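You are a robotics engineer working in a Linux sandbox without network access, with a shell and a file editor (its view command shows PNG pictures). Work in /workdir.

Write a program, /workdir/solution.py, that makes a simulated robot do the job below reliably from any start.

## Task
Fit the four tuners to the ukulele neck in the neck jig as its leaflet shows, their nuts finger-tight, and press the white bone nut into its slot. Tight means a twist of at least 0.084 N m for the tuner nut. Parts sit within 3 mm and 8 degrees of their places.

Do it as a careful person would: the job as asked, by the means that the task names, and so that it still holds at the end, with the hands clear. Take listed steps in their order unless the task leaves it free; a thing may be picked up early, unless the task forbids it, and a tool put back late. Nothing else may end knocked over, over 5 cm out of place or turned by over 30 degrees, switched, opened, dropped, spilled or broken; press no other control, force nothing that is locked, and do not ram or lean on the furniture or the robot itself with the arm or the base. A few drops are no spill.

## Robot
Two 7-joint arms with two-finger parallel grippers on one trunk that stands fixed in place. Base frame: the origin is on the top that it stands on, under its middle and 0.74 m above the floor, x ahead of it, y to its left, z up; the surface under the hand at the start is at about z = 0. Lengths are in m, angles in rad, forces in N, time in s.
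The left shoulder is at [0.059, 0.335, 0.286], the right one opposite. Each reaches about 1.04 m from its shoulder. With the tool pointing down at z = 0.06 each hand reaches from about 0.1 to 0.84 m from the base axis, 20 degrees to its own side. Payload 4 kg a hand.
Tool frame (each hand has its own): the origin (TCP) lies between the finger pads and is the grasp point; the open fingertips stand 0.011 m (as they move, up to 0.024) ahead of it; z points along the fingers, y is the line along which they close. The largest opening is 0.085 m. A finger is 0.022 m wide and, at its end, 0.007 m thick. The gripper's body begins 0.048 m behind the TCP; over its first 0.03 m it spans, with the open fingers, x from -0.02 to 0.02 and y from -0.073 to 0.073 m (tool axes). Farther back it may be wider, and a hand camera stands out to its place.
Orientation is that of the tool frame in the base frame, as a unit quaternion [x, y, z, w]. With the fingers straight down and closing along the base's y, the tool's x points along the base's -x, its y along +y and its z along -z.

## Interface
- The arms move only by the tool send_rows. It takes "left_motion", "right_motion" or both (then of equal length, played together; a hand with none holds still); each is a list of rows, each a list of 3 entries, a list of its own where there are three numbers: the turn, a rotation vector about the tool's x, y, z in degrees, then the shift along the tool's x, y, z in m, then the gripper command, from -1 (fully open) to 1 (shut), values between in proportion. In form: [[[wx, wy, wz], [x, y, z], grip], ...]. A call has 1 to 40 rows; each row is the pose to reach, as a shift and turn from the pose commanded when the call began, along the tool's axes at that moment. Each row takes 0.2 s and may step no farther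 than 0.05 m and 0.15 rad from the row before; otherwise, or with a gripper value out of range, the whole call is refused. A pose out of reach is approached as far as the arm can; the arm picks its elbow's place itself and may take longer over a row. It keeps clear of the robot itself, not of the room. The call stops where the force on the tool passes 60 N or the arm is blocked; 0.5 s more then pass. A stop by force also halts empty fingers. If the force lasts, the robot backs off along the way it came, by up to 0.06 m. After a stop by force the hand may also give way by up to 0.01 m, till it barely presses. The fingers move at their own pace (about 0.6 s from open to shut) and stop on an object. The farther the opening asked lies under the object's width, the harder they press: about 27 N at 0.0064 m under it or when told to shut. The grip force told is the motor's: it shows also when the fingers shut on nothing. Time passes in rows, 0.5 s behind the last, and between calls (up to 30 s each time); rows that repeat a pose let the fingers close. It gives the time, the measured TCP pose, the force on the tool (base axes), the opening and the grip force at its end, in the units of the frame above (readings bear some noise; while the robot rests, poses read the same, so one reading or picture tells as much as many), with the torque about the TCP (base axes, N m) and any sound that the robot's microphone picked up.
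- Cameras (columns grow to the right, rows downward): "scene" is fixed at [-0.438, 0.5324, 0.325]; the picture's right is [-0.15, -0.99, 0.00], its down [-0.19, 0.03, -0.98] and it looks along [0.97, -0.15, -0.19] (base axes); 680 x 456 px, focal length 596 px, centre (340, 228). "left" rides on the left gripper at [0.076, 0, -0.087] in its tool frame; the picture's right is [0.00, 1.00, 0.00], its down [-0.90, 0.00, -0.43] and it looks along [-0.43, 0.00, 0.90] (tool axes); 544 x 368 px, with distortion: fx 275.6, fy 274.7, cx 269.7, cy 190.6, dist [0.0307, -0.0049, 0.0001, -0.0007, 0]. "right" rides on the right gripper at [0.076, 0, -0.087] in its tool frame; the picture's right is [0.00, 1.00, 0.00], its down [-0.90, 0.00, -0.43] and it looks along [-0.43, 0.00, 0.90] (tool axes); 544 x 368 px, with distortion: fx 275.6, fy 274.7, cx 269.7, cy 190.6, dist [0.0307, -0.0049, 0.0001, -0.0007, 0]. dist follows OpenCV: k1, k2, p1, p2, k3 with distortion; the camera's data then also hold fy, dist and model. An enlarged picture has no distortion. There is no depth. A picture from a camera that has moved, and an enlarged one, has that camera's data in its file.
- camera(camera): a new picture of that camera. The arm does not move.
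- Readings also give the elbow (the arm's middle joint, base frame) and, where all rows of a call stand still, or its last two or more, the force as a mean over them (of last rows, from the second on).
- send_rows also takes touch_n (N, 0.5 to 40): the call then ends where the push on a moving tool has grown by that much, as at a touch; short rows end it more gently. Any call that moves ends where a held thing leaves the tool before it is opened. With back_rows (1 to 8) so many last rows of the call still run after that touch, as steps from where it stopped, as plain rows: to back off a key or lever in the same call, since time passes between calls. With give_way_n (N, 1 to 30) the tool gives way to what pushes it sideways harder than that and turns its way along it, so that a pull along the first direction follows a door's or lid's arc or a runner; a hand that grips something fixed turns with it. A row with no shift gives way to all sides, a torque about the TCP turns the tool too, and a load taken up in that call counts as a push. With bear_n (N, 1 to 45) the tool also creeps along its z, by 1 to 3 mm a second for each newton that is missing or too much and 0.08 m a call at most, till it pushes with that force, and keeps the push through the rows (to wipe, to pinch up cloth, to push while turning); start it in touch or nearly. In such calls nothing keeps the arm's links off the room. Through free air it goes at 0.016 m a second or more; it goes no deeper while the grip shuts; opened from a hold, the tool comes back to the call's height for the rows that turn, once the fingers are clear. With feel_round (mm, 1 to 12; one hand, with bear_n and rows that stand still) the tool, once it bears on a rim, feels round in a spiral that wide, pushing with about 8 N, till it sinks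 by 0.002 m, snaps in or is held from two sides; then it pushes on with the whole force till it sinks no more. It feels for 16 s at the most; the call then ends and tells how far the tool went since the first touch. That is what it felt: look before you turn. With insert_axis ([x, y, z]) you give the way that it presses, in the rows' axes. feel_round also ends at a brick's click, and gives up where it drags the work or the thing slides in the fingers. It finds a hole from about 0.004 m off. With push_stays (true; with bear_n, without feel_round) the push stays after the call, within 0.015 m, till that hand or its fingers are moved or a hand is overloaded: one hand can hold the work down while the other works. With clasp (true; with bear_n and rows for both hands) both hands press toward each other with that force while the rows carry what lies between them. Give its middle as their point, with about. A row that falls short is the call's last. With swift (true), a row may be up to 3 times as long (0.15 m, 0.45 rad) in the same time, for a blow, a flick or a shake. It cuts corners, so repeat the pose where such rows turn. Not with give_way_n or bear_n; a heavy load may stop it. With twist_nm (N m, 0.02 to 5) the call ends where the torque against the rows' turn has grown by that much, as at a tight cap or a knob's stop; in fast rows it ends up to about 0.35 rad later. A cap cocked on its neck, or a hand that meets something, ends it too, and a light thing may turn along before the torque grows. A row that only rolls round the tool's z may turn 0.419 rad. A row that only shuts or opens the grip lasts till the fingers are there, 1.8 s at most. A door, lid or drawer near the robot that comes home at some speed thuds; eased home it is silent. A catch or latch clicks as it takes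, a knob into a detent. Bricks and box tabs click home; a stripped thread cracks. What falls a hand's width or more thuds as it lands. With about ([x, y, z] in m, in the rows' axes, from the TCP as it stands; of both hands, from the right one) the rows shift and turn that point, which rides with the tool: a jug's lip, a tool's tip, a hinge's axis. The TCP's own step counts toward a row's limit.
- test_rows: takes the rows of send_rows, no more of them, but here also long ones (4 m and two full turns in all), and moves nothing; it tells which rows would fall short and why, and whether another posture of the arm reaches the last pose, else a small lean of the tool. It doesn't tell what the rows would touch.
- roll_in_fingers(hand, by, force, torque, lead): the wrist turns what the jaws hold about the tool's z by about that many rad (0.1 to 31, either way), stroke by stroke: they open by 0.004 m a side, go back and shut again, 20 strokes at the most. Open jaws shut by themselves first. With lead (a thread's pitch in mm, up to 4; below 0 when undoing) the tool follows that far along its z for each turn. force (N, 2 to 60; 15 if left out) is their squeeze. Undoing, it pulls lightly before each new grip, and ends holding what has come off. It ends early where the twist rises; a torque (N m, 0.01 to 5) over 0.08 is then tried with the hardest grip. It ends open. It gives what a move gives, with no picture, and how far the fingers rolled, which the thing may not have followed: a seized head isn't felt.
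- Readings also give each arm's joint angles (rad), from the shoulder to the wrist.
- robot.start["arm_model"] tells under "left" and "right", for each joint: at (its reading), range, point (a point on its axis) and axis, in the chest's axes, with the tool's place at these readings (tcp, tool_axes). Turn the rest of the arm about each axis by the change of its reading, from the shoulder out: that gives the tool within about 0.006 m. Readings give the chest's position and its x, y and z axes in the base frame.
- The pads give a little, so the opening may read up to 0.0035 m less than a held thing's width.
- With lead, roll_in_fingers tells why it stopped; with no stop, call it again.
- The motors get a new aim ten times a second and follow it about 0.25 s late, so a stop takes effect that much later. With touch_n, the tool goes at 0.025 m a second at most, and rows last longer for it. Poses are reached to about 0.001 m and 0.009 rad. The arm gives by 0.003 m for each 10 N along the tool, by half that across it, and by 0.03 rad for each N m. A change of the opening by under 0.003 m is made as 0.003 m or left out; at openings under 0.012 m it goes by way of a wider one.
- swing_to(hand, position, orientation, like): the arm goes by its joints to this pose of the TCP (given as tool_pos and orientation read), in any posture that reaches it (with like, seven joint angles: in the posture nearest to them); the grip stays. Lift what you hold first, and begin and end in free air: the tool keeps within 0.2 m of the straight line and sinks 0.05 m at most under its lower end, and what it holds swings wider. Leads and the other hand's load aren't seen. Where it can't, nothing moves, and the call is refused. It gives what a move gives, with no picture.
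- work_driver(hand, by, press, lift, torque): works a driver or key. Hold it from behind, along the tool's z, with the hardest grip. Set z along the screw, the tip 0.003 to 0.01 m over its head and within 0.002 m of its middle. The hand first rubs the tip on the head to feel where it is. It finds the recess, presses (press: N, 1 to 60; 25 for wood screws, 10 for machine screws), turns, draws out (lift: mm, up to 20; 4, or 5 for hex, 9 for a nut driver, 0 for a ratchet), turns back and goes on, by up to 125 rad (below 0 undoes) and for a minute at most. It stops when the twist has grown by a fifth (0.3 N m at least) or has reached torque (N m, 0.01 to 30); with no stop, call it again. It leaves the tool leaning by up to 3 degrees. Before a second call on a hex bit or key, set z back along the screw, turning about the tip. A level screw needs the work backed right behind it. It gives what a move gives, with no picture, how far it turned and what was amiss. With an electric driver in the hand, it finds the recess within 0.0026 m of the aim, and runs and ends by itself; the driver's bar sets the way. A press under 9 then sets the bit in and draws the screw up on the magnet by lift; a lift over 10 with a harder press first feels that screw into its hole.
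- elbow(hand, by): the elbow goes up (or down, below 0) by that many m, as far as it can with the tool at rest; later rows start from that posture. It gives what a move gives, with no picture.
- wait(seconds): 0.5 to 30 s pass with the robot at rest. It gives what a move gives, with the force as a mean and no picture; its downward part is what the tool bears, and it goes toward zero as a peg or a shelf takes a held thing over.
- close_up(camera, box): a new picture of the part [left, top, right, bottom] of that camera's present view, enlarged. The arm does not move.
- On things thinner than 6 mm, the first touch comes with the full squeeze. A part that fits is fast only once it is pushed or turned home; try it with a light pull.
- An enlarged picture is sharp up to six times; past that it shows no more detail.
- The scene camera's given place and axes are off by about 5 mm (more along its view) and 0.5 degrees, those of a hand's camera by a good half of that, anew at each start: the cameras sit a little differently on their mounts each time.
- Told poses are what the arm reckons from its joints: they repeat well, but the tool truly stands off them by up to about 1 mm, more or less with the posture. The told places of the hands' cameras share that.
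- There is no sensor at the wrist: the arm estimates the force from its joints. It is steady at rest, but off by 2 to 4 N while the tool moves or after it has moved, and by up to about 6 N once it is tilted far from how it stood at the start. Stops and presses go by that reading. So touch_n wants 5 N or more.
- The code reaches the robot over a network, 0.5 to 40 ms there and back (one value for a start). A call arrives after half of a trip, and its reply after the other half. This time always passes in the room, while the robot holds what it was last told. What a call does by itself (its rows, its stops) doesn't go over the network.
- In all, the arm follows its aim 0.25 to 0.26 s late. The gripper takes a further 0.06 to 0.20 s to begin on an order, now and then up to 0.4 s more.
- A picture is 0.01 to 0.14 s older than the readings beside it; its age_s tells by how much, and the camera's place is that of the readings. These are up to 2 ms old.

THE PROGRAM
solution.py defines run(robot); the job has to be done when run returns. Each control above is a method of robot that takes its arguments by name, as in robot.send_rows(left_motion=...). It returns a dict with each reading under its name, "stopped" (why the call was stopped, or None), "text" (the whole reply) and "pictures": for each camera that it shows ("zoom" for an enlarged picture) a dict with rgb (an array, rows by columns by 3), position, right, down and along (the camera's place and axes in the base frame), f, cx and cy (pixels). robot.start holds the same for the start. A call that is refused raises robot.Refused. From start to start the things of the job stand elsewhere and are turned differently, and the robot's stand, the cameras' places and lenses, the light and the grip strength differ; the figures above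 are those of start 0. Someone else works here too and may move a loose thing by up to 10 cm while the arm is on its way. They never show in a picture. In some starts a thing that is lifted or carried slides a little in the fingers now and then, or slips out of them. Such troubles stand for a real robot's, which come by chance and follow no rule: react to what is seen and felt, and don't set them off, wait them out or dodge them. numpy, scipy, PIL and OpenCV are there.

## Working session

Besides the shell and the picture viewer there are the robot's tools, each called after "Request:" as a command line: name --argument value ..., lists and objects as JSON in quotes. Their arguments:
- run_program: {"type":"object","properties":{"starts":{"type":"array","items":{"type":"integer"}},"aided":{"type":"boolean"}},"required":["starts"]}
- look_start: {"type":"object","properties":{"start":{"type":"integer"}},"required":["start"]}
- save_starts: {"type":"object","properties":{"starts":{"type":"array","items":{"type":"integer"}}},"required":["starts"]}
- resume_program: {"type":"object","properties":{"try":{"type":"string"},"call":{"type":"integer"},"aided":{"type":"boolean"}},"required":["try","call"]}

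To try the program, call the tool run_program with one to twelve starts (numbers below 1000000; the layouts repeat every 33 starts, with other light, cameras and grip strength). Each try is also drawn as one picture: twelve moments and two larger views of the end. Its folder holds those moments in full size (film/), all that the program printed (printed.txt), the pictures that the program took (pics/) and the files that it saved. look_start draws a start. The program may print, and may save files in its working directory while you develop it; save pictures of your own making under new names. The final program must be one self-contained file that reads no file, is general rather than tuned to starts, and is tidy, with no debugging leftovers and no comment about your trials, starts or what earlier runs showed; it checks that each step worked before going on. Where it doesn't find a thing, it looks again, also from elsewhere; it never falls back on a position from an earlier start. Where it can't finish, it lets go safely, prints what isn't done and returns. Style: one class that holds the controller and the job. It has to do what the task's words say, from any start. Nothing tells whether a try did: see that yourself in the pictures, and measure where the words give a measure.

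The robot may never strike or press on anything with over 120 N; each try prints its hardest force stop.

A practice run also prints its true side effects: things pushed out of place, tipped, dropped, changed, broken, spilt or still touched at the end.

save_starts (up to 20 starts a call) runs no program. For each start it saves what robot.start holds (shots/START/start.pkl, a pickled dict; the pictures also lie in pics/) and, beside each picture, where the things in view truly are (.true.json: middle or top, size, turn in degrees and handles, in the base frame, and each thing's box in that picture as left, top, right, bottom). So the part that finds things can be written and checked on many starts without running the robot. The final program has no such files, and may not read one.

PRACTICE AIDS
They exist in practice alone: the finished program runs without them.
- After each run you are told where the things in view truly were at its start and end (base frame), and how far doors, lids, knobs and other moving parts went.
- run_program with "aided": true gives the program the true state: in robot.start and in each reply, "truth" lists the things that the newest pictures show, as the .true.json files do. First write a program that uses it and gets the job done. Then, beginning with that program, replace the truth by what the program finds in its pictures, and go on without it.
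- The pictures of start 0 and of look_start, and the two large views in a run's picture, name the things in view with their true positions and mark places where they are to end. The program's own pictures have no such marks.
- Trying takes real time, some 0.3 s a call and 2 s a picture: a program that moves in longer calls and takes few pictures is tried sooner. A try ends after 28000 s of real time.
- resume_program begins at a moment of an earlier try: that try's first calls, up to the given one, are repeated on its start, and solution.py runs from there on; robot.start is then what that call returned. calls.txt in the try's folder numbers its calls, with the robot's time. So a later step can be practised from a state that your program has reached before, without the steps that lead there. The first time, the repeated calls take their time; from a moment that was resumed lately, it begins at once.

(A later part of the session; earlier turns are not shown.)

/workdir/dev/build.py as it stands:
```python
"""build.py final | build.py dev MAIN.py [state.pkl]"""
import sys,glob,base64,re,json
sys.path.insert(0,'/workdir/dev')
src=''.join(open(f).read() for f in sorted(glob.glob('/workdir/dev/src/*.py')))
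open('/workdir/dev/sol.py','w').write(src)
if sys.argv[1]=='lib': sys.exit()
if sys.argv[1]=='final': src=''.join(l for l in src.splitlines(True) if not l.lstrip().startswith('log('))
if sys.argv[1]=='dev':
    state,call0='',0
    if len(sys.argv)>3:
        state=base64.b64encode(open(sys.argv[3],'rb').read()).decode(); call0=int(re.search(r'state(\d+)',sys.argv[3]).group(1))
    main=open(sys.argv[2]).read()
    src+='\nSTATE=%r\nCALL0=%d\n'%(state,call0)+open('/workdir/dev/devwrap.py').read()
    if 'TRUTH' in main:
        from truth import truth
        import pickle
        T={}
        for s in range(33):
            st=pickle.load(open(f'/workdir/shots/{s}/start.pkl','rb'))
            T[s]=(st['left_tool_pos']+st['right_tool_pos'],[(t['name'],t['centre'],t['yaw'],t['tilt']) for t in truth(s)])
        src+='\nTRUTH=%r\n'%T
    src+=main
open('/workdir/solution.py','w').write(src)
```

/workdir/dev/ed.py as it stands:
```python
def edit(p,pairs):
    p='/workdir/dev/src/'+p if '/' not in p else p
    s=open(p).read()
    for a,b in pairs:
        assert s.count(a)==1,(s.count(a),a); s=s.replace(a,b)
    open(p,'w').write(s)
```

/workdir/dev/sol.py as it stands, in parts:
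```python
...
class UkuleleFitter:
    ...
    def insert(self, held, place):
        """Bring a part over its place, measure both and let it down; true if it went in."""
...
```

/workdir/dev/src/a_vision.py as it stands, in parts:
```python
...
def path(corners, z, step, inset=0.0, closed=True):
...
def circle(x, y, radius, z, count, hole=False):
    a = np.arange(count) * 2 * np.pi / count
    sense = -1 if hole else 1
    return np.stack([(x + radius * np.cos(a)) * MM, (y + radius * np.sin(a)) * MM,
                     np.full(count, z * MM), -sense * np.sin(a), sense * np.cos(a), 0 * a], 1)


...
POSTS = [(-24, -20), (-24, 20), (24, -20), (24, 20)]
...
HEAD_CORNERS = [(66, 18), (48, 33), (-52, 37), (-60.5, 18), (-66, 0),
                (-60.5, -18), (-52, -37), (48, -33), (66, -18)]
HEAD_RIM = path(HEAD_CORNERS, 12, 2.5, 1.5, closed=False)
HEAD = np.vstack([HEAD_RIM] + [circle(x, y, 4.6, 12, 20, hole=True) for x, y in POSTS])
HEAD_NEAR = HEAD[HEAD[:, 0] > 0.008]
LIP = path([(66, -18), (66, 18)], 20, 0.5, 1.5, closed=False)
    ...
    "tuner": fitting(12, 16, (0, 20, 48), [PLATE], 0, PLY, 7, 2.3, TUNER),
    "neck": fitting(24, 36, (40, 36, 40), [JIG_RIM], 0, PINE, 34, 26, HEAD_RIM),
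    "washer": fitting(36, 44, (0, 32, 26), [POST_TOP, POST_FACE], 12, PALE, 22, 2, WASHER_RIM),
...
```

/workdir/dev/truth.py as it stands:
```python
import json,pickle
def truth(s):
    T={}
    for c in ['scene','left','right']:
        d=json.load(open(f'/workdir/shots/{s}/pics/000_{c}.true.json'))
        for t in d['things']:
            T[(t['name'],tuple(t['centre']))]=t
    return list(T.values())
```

View /workdir/dev/m.png

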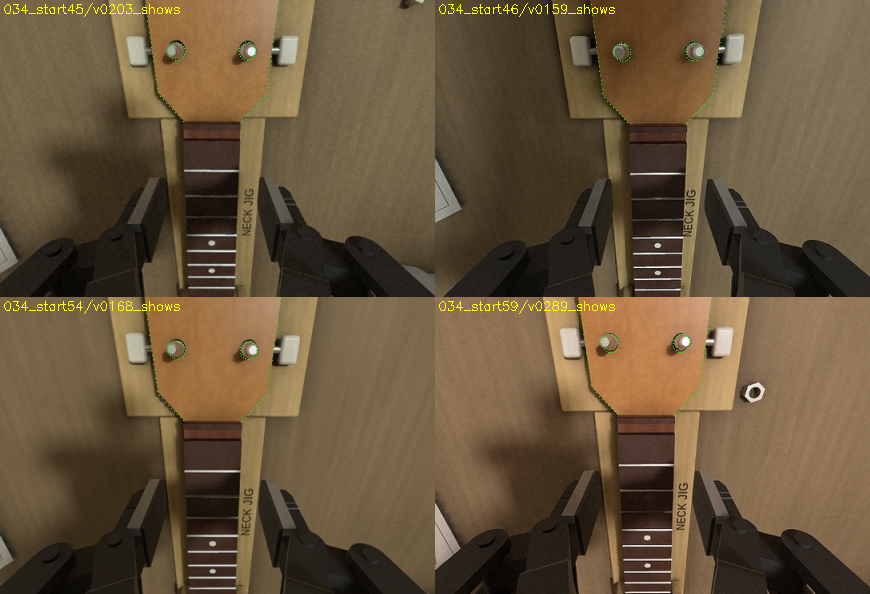

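```bash
cd /workdir; cat > /tmp/e.py <<'EOF'
import sys; sys.path.insert(0,'/workdir/dev')
from ed import edit
edit('a_vision.py',[('PINE, 34, 26, HEAD_RIM),','PINE, 34, 26, HEAD_NEAR),'),
('''HEAD_RIM = path(HEAD_CORNERS, 12, 2.5, 1.5, closed=False)
HEAD = np.vstack([HEAD_RIM] + [circle(x, y, 4.6, 12, 20, hole=True) for x, y in POSTS])
''','''HEAD = np.vstack([path(HEAD_CORNERS, 12, 2.5, 1.5, closed=False)]
                 + [circle(x, y, 4.6, 12, 20, hole=True) for x, y in POSTS])
''')])
EOF
python3 /tmp/e.py; grep -n HEAD_RIM dev/src/*.py; python3 dev/dr.py runs/034_start36 runs/034_start53 | cut -c1-900; grep -n -i "force\|blocked" runs/034_start36/log.txt runs/034_start53/log.txt | cut -c1-330
```

```text
===== runs/034_start36
drop tuner path -24 -20 92: R#47 |47t P#50(z15) G |62t P#65(z-0) G 
drop tuner hover -24 20 56: |80t P#83(z-0) G |95t P#99NO R#101 P#104(z-0) G 
drop tuner path -36 -53 92: R#115 <unseated (-24, -20)> R#119 <unseated (24, -20)> R#125 |125t LLLLLLLLP#152NO R#154 LLLLLLLLLLP#187(z15) P#190(z15) G 
drop tuner path -24 -20 92: R#206 |208t P#211(z15) P#214(z15) G RIGHT(1) move 
drop tuner path -57 16 92: RIGHT(3) move R#225 P#228NO R#230 P#233(z0) G 
drop tuner hover -20 -25 82: R#246 <unseated (-24, 20)> R#250 |250t LLLLLLLLLLLLLLLLLLLLL 
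===== runs/034_start53
drop tuner path -198 33 92: R#44 |44t P#47(z-0) G 
drop tuner path -120 122 92: R#58 |58t P#61(z-0) lost#65 MISS P#69(z-0) G |82t P#85(z-0) P#88(z-0) G |100t P#104(z0) G 
drop tuner lift -127 -150 83: P#117(z0) G 
drop tuner lift -127 -148 83: P#130(z-0) G 
drop tuner lift -127 -152 67: P#143(z-0) G RIGHT(0) move P#157(z0) G 
drop tuner path 24 -21 92: R#170 |174t P#177NO R#179 P#182(z12 fallen) G RIGHT(2) move P#194(z-0 fallen) P#197(z-0 fallen) G RIGHT(0) f P#210(z0) P#213(z-0) G |225t P#228NO R#230 P#233NO R#235 LLP#244NO R#246 P#249NO R#251 P#254(z12) P#257(z12) G |269n P#273(z-0) G 
drop neck hover 92 0 88: R#291 <unseated (-24, -20)> R#295 <unseated (-24, 20)> R#299 <unseated (24, -20)> R#303 <unseated (24, 20)> R#307 |307t LLLLLP#325NO R#327 P#330NO R#332 P#335(z0 fallen) G RIGHT(0) f RIGHT(0) f lost#348 RIGHT(0) f R#353 P#356(z-0 fallen) G RIGHT(0) f P#369(z0) G R#395 |395t P#398(z-0) G R#424 |424t P#427NO R#429 P#432(z-0 fallen) G RIGHT(0) f P#445(z-0) G lost#464 R#467 |467t P#470(z-0 fallen) G RIGHT(1) f P#483(z0) P#486(z-0) G |509t P#512(z-0) G R#538 |538t P#541(z0 fallen) G RIGHT(0) f P#554(z-0) G R#580 |580t P#583(z-0) G |606t P#610NO R#612 P#615(z0 fallen) G RIGHT(0) move P#627(z-0 fallen) P#630(z-0 fallen) G RIGHT(0) f P#643(z-0) G R#669 |669t P#672(z-0 fallen) G RIGHT(0) f RIGHT(0) f RIGHT(1) f P#698(z-0) G lost#703 R#706 |706t P#709(z0) MISS P#715(z-0) G RIGHT(0) move P#727(z0) P#730(z0) G R#756 |756t P#759(z0 fallen) G RIGHT(1) f P#772(z-0) G R#798 |798
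runs/034_start36/log.txt:85:#59 t115.5 send_ l n5 {'touch_n': 7.0} p[0.5701, 0.3731, 0.0401] F[0.8, -0.5, -1.2] T[0.0, 0.21, 0.04] w0.0219 f34 q[-0.09, 0.79, 0.0, 1.61, -0.0, 0.74, 0.87] stopped in row 5 (left hand): the force on the tool changed by as much as was asked; the commanded pose now lies on the row's line, as far alon
runs/034_start36/log.txt:321:#203 t750.9 send_ l n22 {'touch_n': 7.0} p[0.5406, 0.402, 0.0493] F[1.7, 2.2, 0.7] T[-0.42, 0.34, 0.15] w0.0219 f34 q[-0.14, 0.74, 0.02, 1.7, -0.03, 0.7, -2.19] stopped in row 12 (left hand): the force on the tool changed by as much as was asked; the commanded pose now lies on the row's line, as far 
runs/034_start36/log.txt:391:#243 t824.0 send_ l n4  p[0.5793, 0.3695, 0.0809] F[-0.4, 0.6, 5.2] T w0.0297 f1 q[-0.05, 0.72, 0.04, 1.59, -0.04, 0.8, -2.25] stops so far: 1, the hardest at 70 N / stopped in row 4 (left hand): the force on the tool passed its limit at 70 N (the readings are from after the stop); the commanded pose
runs/034_start53/log.txt:114:#78 t160.1 send_ l n5 {'touch_n': 7.0} p[0.6059, 0.4072, 0.0434] F[-0.7, -0.5, 3.2] T[-0.01, 0.07, 0.19] w0.0220 f27 q[-0.13, 0.85, 0.02, 1.45, -0.02, 0.84, -2.2] stopped in row 5 (left hand): the force on the tool changed by as much as was asked; the commanded pose now lies on the row's line, as far
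runs/034_start53/log.txt:612:#378 t934.6 send_ l n12 {'touch_n': 7.0} p[0.611, 0.4029, 0.0599] F[-2.2, -3.4, 4.7] T[0.29, 0.15, 0.12] w0.0220 f27 q[-0.11, 0.83, 0.03, 1.42, -0.03, 0.88, -2.21] stopped in row 4 (left hand): the force on the tool changed by as much as was asked; the commanded pose now lies on the row's line, as fa
runs/034_start53/log.txt:623:#384 t955.1 send_ l n12 {'touch_n': 7.0} p[0.6122, 0.4043, 0.0599] F[-2.8, -3.0, 4.7] T[0.31, 0.08, 0.19] w0.0220 f27 q[-0.09, 0.83, 0.08, 1.42, -0.07, 0.88, -2.17] stopped in row 3 (left hand): the force on the tool changed by as much as was asked; the commanded pose now lies on the row's line, as f
runs/034_start53/log.txt:634:#392 t992.1 send_ l n22 {'touch_n': 7.0} p[0.4239, 0.4332, 0.0315] F[1.2, -3.2, 0.7] T[0.43, 0.32, 0.12] w0.0220 f27 q[-0.3, 0.63, -0.02, 2.08, 0.03, 0.43, 0.77] stopped in row 16 (left hand): the force on the tool changed by as much as was asked; the commanded pose now lies on the row's line, as far
runs/034_start53/log.txt:660:#407 t1022.4 send_ l n13 {'touch_n': 7.0} p[0.609, 0.4036, 0.06] F[-0.4, -2.2, 3.6] T[0.25, 0.13, 0.3] w0.0220 f26 q[-0.11, 0.83, 0.04, 1.44, -0.04, 0.87, -2.19] stopped in row 4 (left hand): the force on the tool changed by as much as was asked; the commanded pose now lies on the row's line, as far 
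runs/034_start53/log.txt:671:#413 t1043.3 send_ l n13 {'touch_n': 7.0} p[0.6088, 0.4061, 0.0602] F[-0.9, -4.5, 4.9] T[0.56, 0.06, 0.26] w0.0220 f27 q[-0.1, 0.82, 0.08, 1.45, -0.08, 0.86, -2.15] stopped in row 4 (left hand): the force on the tool changed by as much as was asked; the commanded pose now lies on the row's line, as f
runs/034_start53/log.txt:680:#419 t1075.6 send_ l n17 {'touch_n': 14.0} p[0.4259, 0.43, 0.0343] F[-1.1, -1.8, 2.7] T[0.18, -0.17, 0.1] w0.0220 f27 q[-0.27, 0.62, -0.01, 2.08, 0.02, 0.44, 0.74] stopped in row 17 (left hand): the force on the tool changed by as much as was asked; the commanded pose now lies on the row's line, as f
runs/034_start53/log.txt:682:#421 t1080.6 send_ l n24 {'touch_n': 7.0} p[0.4264, 0.4306, 0.0329] F[1.6, -2.8, 3.1] T[0.44, 0.23, 0.09] w0.0220 f27 q[-0.28, 0.62, -0.01, 2.08, 0.02, 0.44, 0.73] stopped in row 18 (left hand): the force on the tool changed by as much as was asked; the commanded pose now lies on the row's line, as f
runs/034_start53/log.txt:735:#454 t1153.0 send_ l n12 {'touch_n': 7.0} p[0.6083, 0.406, 0.0601] F[-2.2, -1.8, 5.7] T[0.06, 0.1, 0.26] w0.0217 f27 q[-0.12, 0.82, 0.04, 1.45, -0.04, 0.86, -2.19] stopped in row 4 (left hand): the force on the tool changed by as much as was asked; the commanded pose now lies on the row's line, as fa
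runs/034_start53/log.txt:747:#460 t1173.5 send_ l n12 {'touch_n': 7.0} p[0.6085, 0.4072, 0.0602] F[-0.9, -2.2, 2.5] T[0.16, -0.04, 0.24] w0.0217 f27 q[-0.09, 0.83, 0.09, 1.43, -0.08, 0.88, -2.16] stopped in row 4 (left hand): the force on the tool changed by as much as was asked; the commanded pose now lies on the row's line, as
runs/034_start53/log.txt:805:#495 t1259.1 send_ l n12 {'touch_n': 7.0} p[0.6085, 0.4068, 0.06] F[-2.2, -2.7, 8.8] T[0.4, 0.12, 0.24] w0.0217 f27 q[-0.15, 0.83, -0.02, 1.44, 0.02, 0.87, 0.91] stopped in row 4 (left hand): the force on the tool changed by as much as was asked; the commanded pose now lies on the row's line, as far 
runs/034_start53/log.txt:816:#501 t1279.6 send_ l n12 {'touch_n': 7.0} p[0.6095, 0.4083, 0.06] F[-0.3, -3.4, 5.4] T[0.5, 0.22, 0.1] w0.0217 f27 q[-0.16, 0.83, -0.03, 1.43, 0.04, 0.87, 0.89] stopped in row 4 (left hand): the force on the tool changed by as much as was asked; the commanded pose now lies on the row's line, as far a
runs/034_start53/log.txt:849:#521 t1346.9 send_ l n13 {'touch_n': 7.0} p[0.6097, 0.4035, 0.0602] F[0.5, -2.1, 3.7] T[0.11, 0.32, 0.23] w0.0220 f27 q[-0.13, 0.82, 0.02, 1.44, -0.02, 0.86, -2.2] stopped in row 4 (left hand): the force on the tool changed by as much as was asked; the commanded pose now lies on the row's line, as fa
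runs/034_start53/log.txt:860:#527 t1367.7 send_ l n14 {'touch_n': 7.0} p[0.6069, 0.4088, 0.0621] F[1.1, -3.3, 4.3] T[0.41, 0.07, 0.35] w0.0220 f27 q[-0.12, 0.81, 0.05, 1.47, -0.07, 0.84, -2.15] stopped in row 5 (left hand): the force on the tool changed by as much as was asked; the commanded pose now lies on the row's line, as f
runs/034_start53/log.txt:869:#533 t1404.8 send_ l n17 {'touch_n': 14.0} p[0.432, 0.4255, 0.0355] F[-1.8, -2.3, 0.9] T[0.36, -0.19, 0.25] w0.0220 f27 q[-0.28, 0.62, -0.04, 2.06, 0.05, 0.46, 2.37] stopped in row 17 (left hand): the force on the tool changed by as much as was asked; the commanded pose now lies on the row's line, as
runs/034_start53/log.txt:871:#535 t1409.7 send_ l n24 {'touch_n': 7.0} p[0.431, 0.4252, 0.035] F[0.6, -2.5, 3.7] T[0.29, 0.28, 0.17] w0.0220 f27 q[-0.29, 0.62, -0.05, 2.06, 0.08, 0.45, 2.34] stopped in row 17 (left hand): the force on the tool changed by as much as was asked; the commanded pose now lies on the row's line, as far
runs/034_start53/log.txt:915:#563 t1470.3 send_ l n14 {'touch_n': 7.0} p[0.6104, 0.4039, 0.0603] F[-1.4, -3.3, 5.1] T[0.22, -0.06, 0.19] w0.0220 f27 q[-0.13, 0.82, 0.01, 1.44, -0.03, 0.85, -2.2] stopped in row 5 (left hand): the force on the tool changed by as much as was asked; the commanded pose now lies on the row's line, as 
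runs/034_start53/log.txt:926:#569 t1491.5 send_ l n15 {'touch_n': 7.0} p[0.6059, 0.4073, 0.0616] F[1.4, -2.6, 3.9] T[0.32, 0.29, 0.12] w0.0220 f26 q[-0.13, 0.81, 0.05, 1.47, -0.08, 0.83, -2.14] stopped in row 4 (left hand): the force on the tool changed by as much as was asked; the commanded pose now lies on the row's line, as f
runs/034_start53/log.txt:937:#577 t1528.5 send_ l n22 {'touch_n': 7.0} p[0.4235, 0.4281, 0.0325] F[-0.6, -0.9, 1.0] T[0.05, 0.08, 0.05] w0.0220 f27 q[-0.28, 0.62, -0.02, 2.09, 0.03, 0.43, 0.8] stopped in row 16 (left hand): the force on the tool changed by as much as was asked; the commanded pose now lies on the row's line, as f
runs/034_start53/log.txt:963:#591 t1557.3 send_ l n3  p[0.6075, 0.4065, 0.0601] F[-1.5, -4.3, 3.2] T w0.0220 f27 q[-0.13, 0.83, 0.03, 1.44, -0.03, 0.87, -2.19] stops so far: 1, the hardest at 60 N / stopped in row 3 (left hand): the force on the tool passed its limit at 60 N (the readings are from after the stop); the commanded 
runs/034_start53/log.txt:964:#592 t1558.6 send_ l n12 {'touch_n': 7.0} p[0.6077, 0.4066, 0.0601] F[-1.0, -4.1, 2.3] T[0.5, 0.07, 0.1] w0.0220 f27 q[-0.13, 0.83, 0.03, 1.44, -0.04, 0.87, -2.19] stops so far: 1, the hardest at 60 N / stopped in row 4 (left hand): the force on the tool changed by as much as was asked; the commanded
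runs/034_start53/log.txt:975:#598 t1579.5 send_ l n12 {'touch_n': 7.0} p[0.6085, 0.4072, 0.06] F[-0.4, -1.9, 3.1] T[0.17, 0.29, 0.12] w0.0220 f27 q[-0.09, 0.83, 0.08, 1.44, -0.08, 0.88, -2.17] stops so far: 1, the hardest at 60 N / stopped in row 4 (left hand): the force on the tool changed by as much as was asked; the commanded
runs/034_start53/log.txt:1059:#652 t1707.7 send_ l n12 {'touch_n': 7.0} p[0.6087, 0.4046, 0.0601] F[-0.5, -2.9, 5.4] T[0.12, 0.24, 0.13] w0.0220 f26 q[-0.13, 0.83, 0.02, 1.43, -0.02, 0.88, -2.21] stops so far: 1, the hardest at 60 N / stopped in row 4 (left hand): the force on the tool changed by as much as was asked; the comman
runs/034_start53/log.txt:1070:#658 t1728.3 send_ l n12 {'touch_n': 7.0} p[0.6093, 0.4049, 0.0601] F[-1.4, -3.9, 6.9] T[0.21, 0.21, 0.23] w0.0220 f26 q[-0.1, 0.83, 0.07, 1.43, -0.06, 0.89, -2.18] stops so far: 1, the hardest at 60 N / stopped in row 4 (left hand): the force on the tool changed by as much as was asked; the command
runs/034_start53/log.txt:1079:#664 t1760.5 send_ l n17 {'touch_n': 14.0} p[0.4302, 0.4242, 0.0386] F[1.6, -3.3, 1.5] T[0.37, 0.39, 0.15] w0.0220 f27 q[-0.26, 0.61, -0.02, 2.07, 0.02, 0.45, 0.73] stops so far: 1, the hardest at 60 N / stopped in row 17 (left hand): the force on the tool changed by as much as was asked; the comman
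runs/034_start53/log.txt:1081:#666 t1765.2 send_ l n24 {'touch_n': 7.0} p[0.4305, 0.4246, 0.0367] F[0.9, -3.3, 2.7] T[0.53, 0.42, 0.06] w0.0220 f26 q[-0.27, 0.62, -0.02, 2.07, 0.03, 0.46, 0.72] stops so far: 1, the hardest at 60 N / stopped in row 16 (left hand): the force on the tool changed by as much as was asked; the command
runs/034_start53/log.txt:1195:#739 t1918.4 send_ l n12 {'touch_n': 7.0} p[0.6101, 0.404, 0.0602] F[-0.1, -2.3, 5.6] T[0.21, 0.35, 0.17] w0.0220 f27 q[-0.12, 0.83, 0.02, 1.44, -0.03, 0.86, -2.2] stops so far: 1, the hardest at 60 N / stopped in row 4 (left hand): the force on the tool changed by as much as was asked; the commande
runs/034_start53/log.txt:1206:#745 t1939.1 send_ l n12 {'touch_n': 7.0} p[0.6109, 0.4037, 0.06] F[-1.5, -3.3, 6.5] T[0.27, 0.31, 0.17] w0.0220 f26 q[-0.09, 0.83, 0.08, 1.42, -0.07, 0.88, -2.18] stops so far: 1, the hardest at 60 N / stopped in row 4 (left hand): the force on the tool changed by as much as was asked; the commande
runs/034_start53/log.txt:1217:#753 t1970.4 send_ l n23 {'touch_n': 7.0} p[0.4683, 0.4461, 0.0323] F[0.3, -1.3, 2.8] T[0.21, 0.32, 0.17] w0.0220 f27 q[-0.27, 0.68, 0.01, 1.93, -0.01, 0.53, -1.26] stops so far: 1, the hardest at 60 N / stopped in row 16 (left hand): the force on the tool changed by as much as was asked; the comman
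runs/034_start53/log.txt:1262:#781 t2021.9 send_ l n12 {'touch_n': 7.0} p[0.6089, 0.4051, 0.0602] F[-1.0, -3.5, 6.4] T[0.3, 0.25, 0.23] w0.0217 f27 q[-0.13, 0.83, 0.02, 1.44, -0.02, 0.87, -2.2] stops so far: 1, the hardest at 60 N / stopped in row 4 (left hand): the force on the tool changed by as much as was asked; the commande
runs/034_start53/log.txt:1273:#787 t2042.5 send_ l n12 {'touch_n': 7.0} p[0.6091, 0.4058, 0.0599] F[-0.5, -2.0, 5.4] T[0.22, 0.14, 0.2] w0.0217 f26 q[-0.1, 0.83, 0.07, 1.43, -0.06, 0.88, -2.18] stops so far: 1, the hardest at 60 N / stopped in row 4 (left hand): the force on the tool changed by as much as was asked; the commande
runs/034_start53/log.txt:1284:#795 t2075.2 send_ l n23 {'touch_n': 7.0} p[0.4199, 0.4259, 0.0318] F[0.5, -3.0, 1.5] T[0.37, 0.29, 0.27] w0.0217 f27 q[-0.26, 0.62, 0.01, 2.1, -0.02, 0.42, -0.77] stops so far: 1, the hardest at 60 N / stopped in row 17 (left hand): the force on the tool changed by as much as was asked; the command
runs/034_start53/log.txt:1328:#823 t2125.8 send_ l n13 {'touch_n': 7.0} p[0.6097, 0.404, 0.0605] F[0.7, -3.9, 5.8] T[0.33, 0.46, 0.3] w0.0220 f27 q[-0.13, 0.82, 0.02, 1.45, -0.03, 0.86, -2.2] stops so far: 1, the hardest at 60 N / stopped in row 4 (left hand): the force on the tool changed by as much as was asked; the commanded 
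runs/034_start53/log.txt:1339:#829 t2146.6 send_ l n12 {'touch_n': 7.0} p[0.6074, 0.4045, 0.06] F[0.2, -4.0, 6.2] T[0.55, 0.23, 0.13] w0.0220 f27 q[-0.1, 0.82, 0.07, 1.44, -0.07, 0.87, -2.17] stops so far: 1, the hardest at 60 N / stopped in row 4 (left hand): the force on the tool changed by as much as was asked; the commanded 
runs/034_start53/log.txt:1348:#835 t2174.8 send_ l n17 {'touch_n': 14.0} p[0.4265, 0.4318, 0.0343] F[-1.1, -1.9, 2.3] T[0.28, 0.02, 0.11] w0.0220 f27 q[-0.27, 0.62, 0.01, 2.08, -0.01, 0.44, -0.73] stops so far: 1, the hardest at 60 N / stopped in row 17 (left hand): the force on the tool changed by as much as was asked; the comm
runs/034_start53/log.txt:1350:#837 t2180.0 send_ l n24 {'touch_n': 7.0} p[0.4259, 0.4309, 0.0326] F[-1.2, -1.8, 2.1] T[0.33, -0.06, 0.16] w0.0220 f27 q[-0.26, 0.62, 0.02, 2.08, -0.02, 0.44, -0.72] stops so far: 1, the hardest at 60 N / stopped in row 18 (left hand): the force on the tool changed by as much as was asked; the comm
runs/034_start53/log.txt:1376:#852 t2206.8 send_ l n12 {'touch_n': 7.0} p[0.6101, 0.4041, 0.0603] F[-0.5, -2.9, 4.3] T[0.31, 0.27, 0.11] w0.0220 f27 q[-0.12, 0.83, 0.03, 1.43, -0.03, 0.87, -2.2] stops so far: 1, the hardest at 60 N / stopped in row 4 (left hand): the force on the tool changed by as much as was asked; the command
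< truncated lines 56-59 >
...est at 60 N / stopped in row 16 (left hand): the force on the tool changed by as much as was asked; the commande
runs/034_start53/log.txt:1469:#908 t2365.0 send_ l n12 {'touch_n': 7.0} p[0.6106, 0.4038, 0.0601] F[0.3, -4.5, 7.5] T[0.65, 0.63, 0.2] w0.0220 f27 q[-0.14, 0.83, -0.01, 1.43, 0.0, 0.87, 0.92] stops so far: 1, the hardest at 60 N / stopped in row 4 (left hand): the force on the tool changed by as much as was asked; the commanded 
runs/034_start53/log.txt:1480:#914 t2385.6 send_ l n12 {'touch_n': 7.0} p[0.61, 0.4061, 0.06] F[0.5, -2.7, 5.1] T[0.21, 0.26, 0.31] w0.0220 f26 q[-0.15, 0.83, -0.02, 1.44, 0.02, 0.87, 0.9] stops so far: 1, the hardest at 60 N / stopped in row 4 (left hand): the force on the tool changed by as much as was asked; the commanded pos
runs/034_start53/log.txt:1514:#935 t2444.7 send_ l n12 {'touch_n': 7.0} p[0.6096, 0.4055, 0.06] F[-1.4, -1.3, 8.5] T[-0.03, 0.43, 0.32] w0.0217 f27 q[-0.12, 0.83, 0.04, 1.43, -0.03, 0.88, -2.2] stops so far: 1, the hardest at 60 N / stopped in row 4 (left hand): the force on the tool changed by as much as was asked; the commande
runs/034_start53/log.txt:1525:#941 t2465.2 send_ l n12 {'touch_n': 7.0} p[0.609, 0.4052, 0.0602] F[0.1, -0.9, 4.9] T[0.05, 0.12, 0.21] w0.0217 f27 q[-0.09, 0.83, 0.09, 1.43, -0.08, 0.88, -2.17] stops so far: 1, the hardest at 60 N / stopped in row 4 (left hand): the force on the tool changed by as much as was asked; the commande
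runs/034_start53/log.txt:1557:#961 t2514.2 send_ l n12 {'touch_n': 7.0} p[0.6085, 0.4043, 0.0601] F[-0.6, -2.8, 8.1] T[0.26, 0.37, 0.37] w0.0220 f27 q[-0.12, 0.83, 0.04, 1.43, -0.04, 0.88, -2.2] stops so far: 1, the hardest at 60 N / stopped in row 4 (left hand): the force on the tool changed by as much as was asked; the command
runs/034_start53/log.txt:1568:#967 t2534.9 send_ l n12 {'touch_n': 7.0} p[0.6104, 0.4061, 0.0601] F[-0.9, -4.4, 5.2] T[0.61, 0.29, 0.09] w0.0220 f26 q[-0.09, 0.83, 0.08, 1.43, -0.08, 0.88, -2.16] stops so far: 1, the hardest at 60 N / stopped in row 4 (left hand): the force on the tool changed by as much as was asked; the comman
runs/034_start53/log.txt:1579:#975 t2567.7 send_ l n22 {'touch_n': 7.0} p[0.4235, 0.4215, 0.0322] F[0.7, -2.9, 1.5] T[0.55, 0.27, 0.1] w0.0220 f27 q[-0.25, 0.62, 0.01, 2.09, -0.02, 0.43, -0.65] stops so far: 1, the hardest at 60 N / stopped in row 16 (left hand): the force on the tool changed by as much as was asked; the command
runs/034_start53/log.txt:1606:#990 t2594.2 send_ l n12 {'touch_n': 7.0} p[0.6083, 0.407, 0.0601] F[-1.2, -2.7, 8.2] T[0.49, 0.52, 0.16] w0.0217 f27 q[-0.13, 0.82, 0.03, 1.44, -0.03, 0.86, -2.19] stops so far: 1, the hardest at 60 N / stopped in row 3 (left hand): the force on the tool changed by as much as was asked; the command
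runs/034_start53/log.txt:1617:#996 t2614.8 send_ l n12 {'touch_n': 7.0} p[0.609, 0.4087, 0.0603] F[1.7, -3.8, 6.3] T[0.44, 0.49, 0.15] w0.0217 f27 q[-0.1, 0.83, 0.08, 1.44, -0.07, 0.87, -2.16] stops so far: 1, the hardest at 60 N / stopped in row 4 (left hand): the force on the tool changed by as much as was asked; the commanded
runs/034_start53/log.txt:1733:#1070 t2828.0 send_ l n13 {'touch_n': 7.0} p[0.6104, 0.4039, 0.0601] F[1.0, -2.5, 6.0] T[0.25, 0.42, 0.16] w0.0217 f27 q[-0.12, 0.83, 0.02, 1.43, -0.03, 0.87, -2.2] stops so far: 1, the hardest at 60 N / stopped in row 4 (left hand): the force on the tool changed by as much as was asked; the command
runs/034_start53/log.txt:1744:#1076 t2849.0 send_ l n13 {'touch_n': 7.0} p[0.6095, 0.4054, 0.06] F[-0.6, -2.4, 7.0] T[0.48, 0.25, 0.23] w0.0217 f27 q[-0.1, 0.83, 0.07, 1.43, -0.07, 0.88, -2.17] stops so far: 1, the hardest at 60 N / stopped in row 4 (left hand): the force on the tool changed by as much as was asked; the commande
runs/034_start53/log.txt:1778:#1097 t2917.4 send_ l n12 {'touch_n': 7.0} p[0.611, 0.4038, 0.06] F[-0.6, -3.5, 7.0] T[0.48, 0.55, 0.18] w0.0217 f26 q[-0.14, 0.83, -0.02, 1.43, 0.02, 0.88, 0.91] stops so far: 1, the hardest at 60 N / stopped in row 4 (left hand): the force on the tool changed by as much as was asked; the commanded
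runs/034_start53/log.txt:1789:#1103 t2938.0 send_ l n12 {'touch_n': 7.0} p[0.6117, 0.4062, 0.0601] F[-0.3, -2.6, 5.7] T[0.4, 0.31, 0.24] w0.0217 f27 q[-0.16, 0.83, -0.03, 1.43, 0.03, 0.87, 0.9] stops so far: 1, the hardest at 60 N / stopped in row 4 (left hand): the force on the tool changed by as much as was asked; the commande
runs/034_start53/log.txt:1822:#1123 t2997.5 send_ l n12 {'touch_n': 7.0} p[0.61, 0.4048, 0.06] F[1.1, -3.9, 8.0] T[0.58, 0.97, 0.29] w0.0217 f27 q[-0.14, 0.83, -0.01, 1.43, 0.01, 0.88, 0.92] stops so far: 1, the hardest at 60 N / stopped in row 3 (left hand): the force on the tool changed by as much as was asked; the commanded p
runs/034_start53/log.txt:1833:#1129 t3018.0 send_ l n12 {'touch_n': 7.0} p[0.609, 0.405, 0.06] F[-1.9, -3.7, 6.2] T[0.5, 0.17, 0.22] w0.0217 f27 q[-0.15, 0.83, -0.02, 1.43, 0.02, 0.88, 0.9] stops so far: 1, the hardest at 60 N / stopped in row 4 (left hand): the force on the tool changed by as much as was asked; the commanded po
runs/034_start53/log.txt:1866:#1149 t3085.4 send_ l n12 {'touch_n': 7.0} p[0.6128, 0.4021, 0.0601] F[-0.8, -3.5, 7.5] T[0.47, 0.46, 0.21] w0.0220 f26 q[-0.12, 0.83, 0.03, 1.42, -0.03, 0.88, -2.2] stops so far: 1, the hardest at 60 N / stopped in row 4 (left hand): the force on the tool changed by as much as was asked; the comman
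runs/034_start53/log.txt:1877:#1155 t3105.9 send_ l n12 {'touch_n': 7.0} p[0.6109, 0.4039, 0.06] F[0.4, -4.0, 5.6] T[0.44, 0.31, 0.08] w0.0220 f27 q[-0.09, 0.83, 0.07, 1.44, -0.07, 0.87, -2.17] stops so far: 1, the hardest at 60 N / stopped in row 4 (left hand): the force on the tool changed by as much as was asked; the commande
runs/034_start53/log.txt:1888:#1163 t3142.9 send_ l n22 {'touch_n': 7.0} p[0.4735, 0.4023, 0.0324] F[0.6, -1.2, 4.3] T[0.24, 0.4, 0.25] w0.0220 f27 q[-0.18, 0.67, -0.01, 1.95, 0.02, 0.52, 0.73] stops so far: 1, the hardest at 60 N / stopped in row 16 (left hand): the force on the tool changed by as much as was asked; the command
runs/034_start53/log.txt:1915:#1178 t3175.8 send_ l n12 {'touch_n': 7.0} p[0.6111, 0.4036, 0.0601] F[-0.1, -3.4, 6.3] T[0.55, 0.43, 0.14] w0.0217 f27 q[-0.12, 0.83, 0.02, 1.43, -0.02, 0.87, -2.21] stops so far: 1, the hardest at 60 N / stopped in row 4 (left hand): the force on the tool changed by as much as was asked; the comma
runs/034_start53/log.txt:1926:#1184 t3196.4 send_ l n12 {'touch_n': 7.0} p[0.6094, 0.4051, 0.0601] F[1.2, -4.0, 6.2] T[0.5, 0.3, 0.26] w0.0217 f27 q[-0.1, 0.83, 0.06, 1.44, -0.06, 0.87, -2.16] stops so far: 1, the hardest at 60 N / stopped in row 4 (left hand): the force on the tool changed by as much as was asked; the commanded
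runs/034_start53/log.txt:1958:#1204 t3263.6 send_ l n12 {'touch_n': 7.0} p[0.61, 0.4044, 0.0601] F[0.3, -3.6, 6.0] T[0.36, 0.37, 0.16] w0.0220 f26 q[-0.16, 0.83, -0.04, 1.44, 0.03, 0.86, 0.9] stops so far: 1, the hardest at 60 N / stopped in row 4 (left hand): the force on the tool changed by as much as was asked; the commanded 
runs/034_start53/log.txt:1969:#1210 t3284.6 send_ l n13 {'touch_n': 7.0} p[0.6093, 0.4062, 0.0602] F[-0.2, -2.8, 5.8] T[0.38, 0.23, 0.14] w0.0220 f27 q[-0.16, 0.83, -0.04, 1.44, 0.04, 0.86, 0.89] stops so far: 1, the hardest at 60 N / stopped in row 4 (left hand): the force on the tool changed by as much as was asked; the comman
runs/034_start53/log.txt:1980:#1218 t3322.3 send_ l n22 {'touch_n': 7.0} p[0.4719, 0.4026, 0.0333] F[0.1, -3.0, 4.4] T[0.46, 0.3, 0.18] w0.0220 f27 q[-0.17, 0.67, 0.01, 1.95, -0.01, 0.52, -2.39] stops so far: 1, the hardest at 60 N / stopped in row 15 (left hand): the force on the tool changed by as much as was asked; the comman
runs/034_start53/log.txt:2007:#1233 t3355.1 send_ l n13 {'touch_n': 7.0} p[0.6119, 0.4033, 0.0601] F[-1.7, -3.3, 6.8] T[0.52, 0.14, 0.2] w0.0220 f27 q[-0.15, 0.83, -0.03, 1.43, 0.02, 0.87, 0.91] stops so far: 1, the hardest at 60 N / stopped in row 4 (left hand): the force on the tool changed by as much as was asked; the command
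runs/034_start53/log.txt:2018:#1239 t3375.6 send_ l n13 {'touch_n': 7.0} p[0.6101, 0.4041, 0.06] F[-0.8, -2.2, 8.1] T[0.36, 0.16, 0.15] w0.0220 f27 q[-0.16, 0.83, -0.04, 1.44, 0.04, 0.86, 0.89] stops so far: 1, the hardest at 60 N / stopped in row 4 (left hand): the force on the tool changed by as much as was asked; the commande
runs/034_start53/log.txt:2050:#1259 t3443.3 send_ l n12 {'touch_n': 7.0} p[0.6095, 0.405, 0.0601] F[0.2, -3.3, 6.1] T[0.37, 0.31, 0.21] w0.0220 f27 q[-0.13, 0.83, 0.02, 1.44, -0.02, 0.86, -2.2] stops so far: 1, the hardest at 60 N / stopped in row 4 (left hand): the force on the tool changed by as much as was asked; the commande
runs/034_start53/log.txt:2061:#1265 t3464.0 send_ l n12 {'touch_n': 7.0} p[0.6093, 0.4044, 0.0599] F[0.1, -3.3, 4.5] T[0.39, 0.47, 0.11] w0.0220 f27 q[-0.09, 0.83, 0.07, 1.43, -0.06, 0.88, -2.18] stops so far: 1, the hardest at 60 N / stopped in row 3 (left hand): the force on the tool changed by as much as was asked; the comman
runs/034_start53/log.txt:2072:#1273 t3500.9 send_ l n22 {'touch_n': 7.0} p[0.4704, 0.4029, 0.0322] F[0.8, -2.8, 1.9] T[0.36, 0.3, 0.21] w0.0220 f27 q[-0.2, 0.67, -0.03, 1.96, 0.04, 0.52, 0.76] stops so far: 1, the hardest at 60 N / stopped in row 16 (left hand): the force on the tool changed by as much as was asked; the commande
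runs/034_start53/log.txt:2098:#1288 t3533.9 send_ l n12 {'touch_n': 7.0} p[0.6091, 0.4045, 0.06] F[-0.5, -3.9, 6.9] T[0.39, 0.39, 0.19] w0.0220 f27 q[-0.11, 0.83, 0.04, 1.43, -0.04, 0.88, -2.2] stops so far: 1, the hardest at 60 N / stopped in row 3 (left hand): the force on the tool changed by as much as was asked; the commande
runs/034_start53/log.txt:2109:#1294 t3554.6 send_ l n12 {'touch_n': 7.0} p[0.6105, 0.4058, 0.0601] F[-0.5, -1.1, 7.7] T[0.1, 0.35, 0.38] w0.0220 f27 q[-0.09, 0.83, 0.09, 1.44, -0.08, 0.87, -2.17] stops so far: 1, the hardest at 60 N / stopped in row 4 (left hand): the force on the tool changed by as much as was asked; the comman
runs/034_start53/log.txt:2120:#1302 t3591.3 send_ l n22 {'touch_n': 7.0} p[0.4671, 0.4024, 0.0332] F[1.1, -3.2, 3.4] T[0.44, 0.48, 0.24] w0.0220 f27 q[-0.19, 0.67, -0.02, 1.96, 0.02, 0.52, 0.8] stops so far: 1, the hardest at 60 N / stopped in row 15 (left hand): the force on the tool changed by as much as was asked; the command
runs/034_start53/log.txt:2146:#1317 t3624.2 send_ l n13 {'touch_n': 7.0} p[0.6099, 0.4044, 0.0602] F[-1.6, -2.8, 5.0] T[0.28, 0.12, 0.28] w0.0220 f27 q[-0.13, 0.83, 0.02, 1.43, -0.02, 0.87, -2.21] stops so far: 1, the hardest at 60 N / stopped in row 3 (left hand): the force on the tool changed by as much as was asked; the comma
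runs/034_start53/log.txt:2157:#1323 t3644.9 send_ l n13 {'touch_n': 7.0} p[0.6088, 0.4051, 0.0601] F[-0.5, -3.2, 5.7] T[0.34, 0.09, 0.16] w0.0220 f27 q[-0.1, 0.82, 0.06, 1.44, -0.06, 0.86, -2.17] stops so far: 1, the hardest at 60 N / stopped in row 4 (left hand): the force on the tool changed by as much as was asked; the comman
runs/034_start53/log.txt:2190:#1342 t3702.8 send_ l n12 {'touch_n': 7.0} p[0.6109, 0.4038, 0.06] F[-0.3, -2.4, 7.8] T[0.24, 0.58, 0.32] w0.0217 f27 q[-0.14, 0.83, -0.01, 1.43, 0.01, 0.88, 0.91] stops so far: 1, the hardest at 60 N / stopped in row 3 (left hand): the force on the tool changed by as much as was asked; the commande
runs/034_start53/log.txt:2201:#1348 t3723.3 send_ l n12 {'touch_n': 7.0} p[0.6114, 0.405, 0.0599] F[-0.7, -2.1, 3.3] T[0.13, 0.36, 0.13] w0.0217 f27 q[-0.15, 0.84, -0.02, 1.42, 0.03, 0.88, 0.9] stops so far: 1, the hardest at 60 N / stopped in row 4 (left hand): the force on the tool changed by as much as was asked; the commande
runs/034_start53/log.txt:2233:#1367 t3778.4 send_ l n3  p[0.6082, 0.4064, 0.0601] F[-0.8, -4.1, 8.1] T w0.0217 f27 q[-0.12, 0.83, 0.03, 1.44, -0.03, 0.87, -2.19] stops so far: 2, the hardest at 60 N / stopped in row 3 (left hand): the force on the tool passed its limit at 60 N (the readings are from after the stop); the commande
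runs/034_start53/log.txt:2234:#1368 t3779.8 send_ l n13 {'touch_n': 7.0} p[0.6083, 0.4065, 0.0602] F[-0.2, -3.7, 6.4] T[0.41, 0.22, 0.12] w0.0217 f27 q[-0.12, 0.82, 0.04, 1.44, -0.03, 0.86, -2.19] stops so far: 2, the hardest at 60 N / stopped in row 4 (left hand): the force on the tool changed by as much as was asked; the comma
runs/034_start53/log.txt:2245:#1374 t3800.8 send_ l n13 {'touch_n': 7.0} p[0.6102, 0.4079, 0.0601] F[-0.6, -2.6, 6.0] T[0.29, 0.44, 0.21] w0.0217 f27 q[-0.09, 0.83, 0.09, 1.43, -0.08, 0.88, -2.17] stops so far: 2, the hardest at 60 N / stopped in row 5 (left hand): the force on the tool changed by as much as was asked; the comma
runs/034_start53/log.txt:2328:#1427 t3929.5 send_ l n12 {'touch_n': 7.0} p[0.6078, 0.4048, 0.0601] F[1.9, -4.5, 6.0] T[0.45, 0.47, 0.18] w0.0220 f27 q[-0.12, 0.83, 0.03, 1.43, -0.03, 0.88, -2.21] stops so far: 2, the hardest at 60 N / stopped in row 4 (left hand): the force on the tool changed by as much as was asked; the comman
runs/034_start53/log.txt:2339:#1433 t3950.1 send_ l n12 {'touch_n': 7.0} p[0.6095, 0.4065, 0.0602] F[-0.2, -1.6, 6.9] T[0.14, 0.38, 0.21] w0.0220 f27 q[-0.1, 0.83, 0.08, 1.43, -0.07, 0.88, -2.17] stops so far: 2, the hardest at 60 N / stopped in row 4 (left hand): the force on the tool changed by as much as was asked; the comman
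runs/034_start53/log.txt:2350:#1441 t3986.9 send_ l n22 {'touch_n': 7.0} p[0.4686, 0.4046, 0.0331] F[1.2, -4.2, 1.7] T[0.61, 0.45, 0.32] w0.0220 f27 q[-0.2, 0.67, -0.02, 1.96, 0.03, 0.51, 0.7] stops so far: 2, the hardest at 60 N / stopped in row 16 (left hand): the force on the tool changed by as much as was asked; the commande
runs/034_start53/log.txt:2376:#1456 t4018.9 send_ l n13 {'touch_n': 7.0} p[0.6097, 0.4041, 0.0602] F[-0.5, -2.2, 4.8] T[0.34, 0.16, 0.07] w0.0220 f26 q[-0.13, 0.83, 0.01, 1.44, -0.02, 0.86, -2.2] stops so far: 2, the hardest at 60 N / stopped in row 4 (left hand): the force on the tool changed by as much as was asked; the comman
runs/034_start53/log.txt:2387:#1462 t4039.5 send_ l n13 {'touch_n': 7.0} p[0.6088, 0.4052, 0.0604] F[1.7, -3.5, 3.8] T[0.45, 0.47, 0.2] w0.0220 f27 q[-0.1, 0.82, 0.06, 1.44, -0.06, 0.86, -2.17] stops so far: 2, the hardest at 60 N / stopped in row 4 (left hand): the force on the tool changed by as much as was asked; the commande
runs/034_start53/log.txt:2398:#1470 t4076.8 send_ l n22 {'touch_n': 7.0} p[0.4665, 0.4052, 0.0321] F[2.4, -3.4, 1.6] T[0.44, 0.48, 0.26] w0.0220 f27 q[-0.2, 0.67, -0.02, 1.96, 0.04, 0.51, 0.74] stops so far: 2, the hardest at 60 N / stopped in row 17 (left hand): the force on the tool changed by as much as was asked; the command
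```

```bash
cd /workdir; ls runs/034_start53 | grep -E "v0(17[0-9]|18[0-9]|22[0-9]|23[0-9]|24[0-9]|25[0-9]|26[0-9])" | tr '\n' ' '; echo; ls runs/034_start36 | grep -E "v0(11[0-9]|12[0-9]|15[0-9]|18[0-9]|19[0-9]|2[0-5][0-9])" | tr '\n' ' '; python3 dev/util.py 3 0.7 runs/034_start53/v0170_* runs/034_start53/v0182_* runs/034_start53/v0228_* runs/034_start53/v0230_* runs/034_start53/v0254_* runs/034_start53/v0257_* runs/034_start36/v0115_* runs/034_start36/v0117_* runs/034_start36/v0119_*
```

```text
v0170_look_round.pkl v0172_shows.pkl v0174_shows.pkl v0177_pinpoint.pkl v0179_look_round.pkl v0182_pinpoint.pkl v0220_insert.pkl v0225_shows.pkl v0228_pinpoint.pkl v0230_look_round.pkl v0233_pinpoint.pkl v0235_look_round.pkl v0237_look_further.pkl v0238_look_further.pkl v0240_look_further.pkl v0241_look_further.pkl v0244_pinpoint.pkl v0246_look_round.pkl v0249_pinpoint.pkl v0251_look_round.pkl v0254_pinpoint.pkl v0257_pinpoint.pkl v0264_insert.pkl v0269_shows.pkl 
v0115_look_round.pkl v0117_shows.pkl v0119_look_round.pkl v0121_shows.pkl v0123_shows.pkl v0125_look_round.pkl v0127_look_further.pkl v0128_look_further.pkl v0152_pinpoint.pkl v0154_look_round.pkl v0156_look_further.pkl v0157_look_further.pkl v0159_look_further.pkl v0180_look_further.pkl v0181_look_further.pkl v0183_look_further.pkl v0184_look_further.pkl v0187_pinpoint.pkl v0190_pinpoint.pkl v0206_look_round.pkl v0208_shows.pkl v0211_pinpoint.pkl v0214_pinpoint.pkl v0225_look_round.pkl v0228_pinpoint.pkl v0230_look_round.pkl v0233_pinpoint.pkl v0240_insert.pkl v0246_look_round.pkl v0248_shows.pkl v0250_look_round.pkl v0252_look_further.pkl v0253_look_further.pkl v0255_look_further.pkl v0256_look_further.pkl v0258_look_further.pkl v0259_look_further.pkl 
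```

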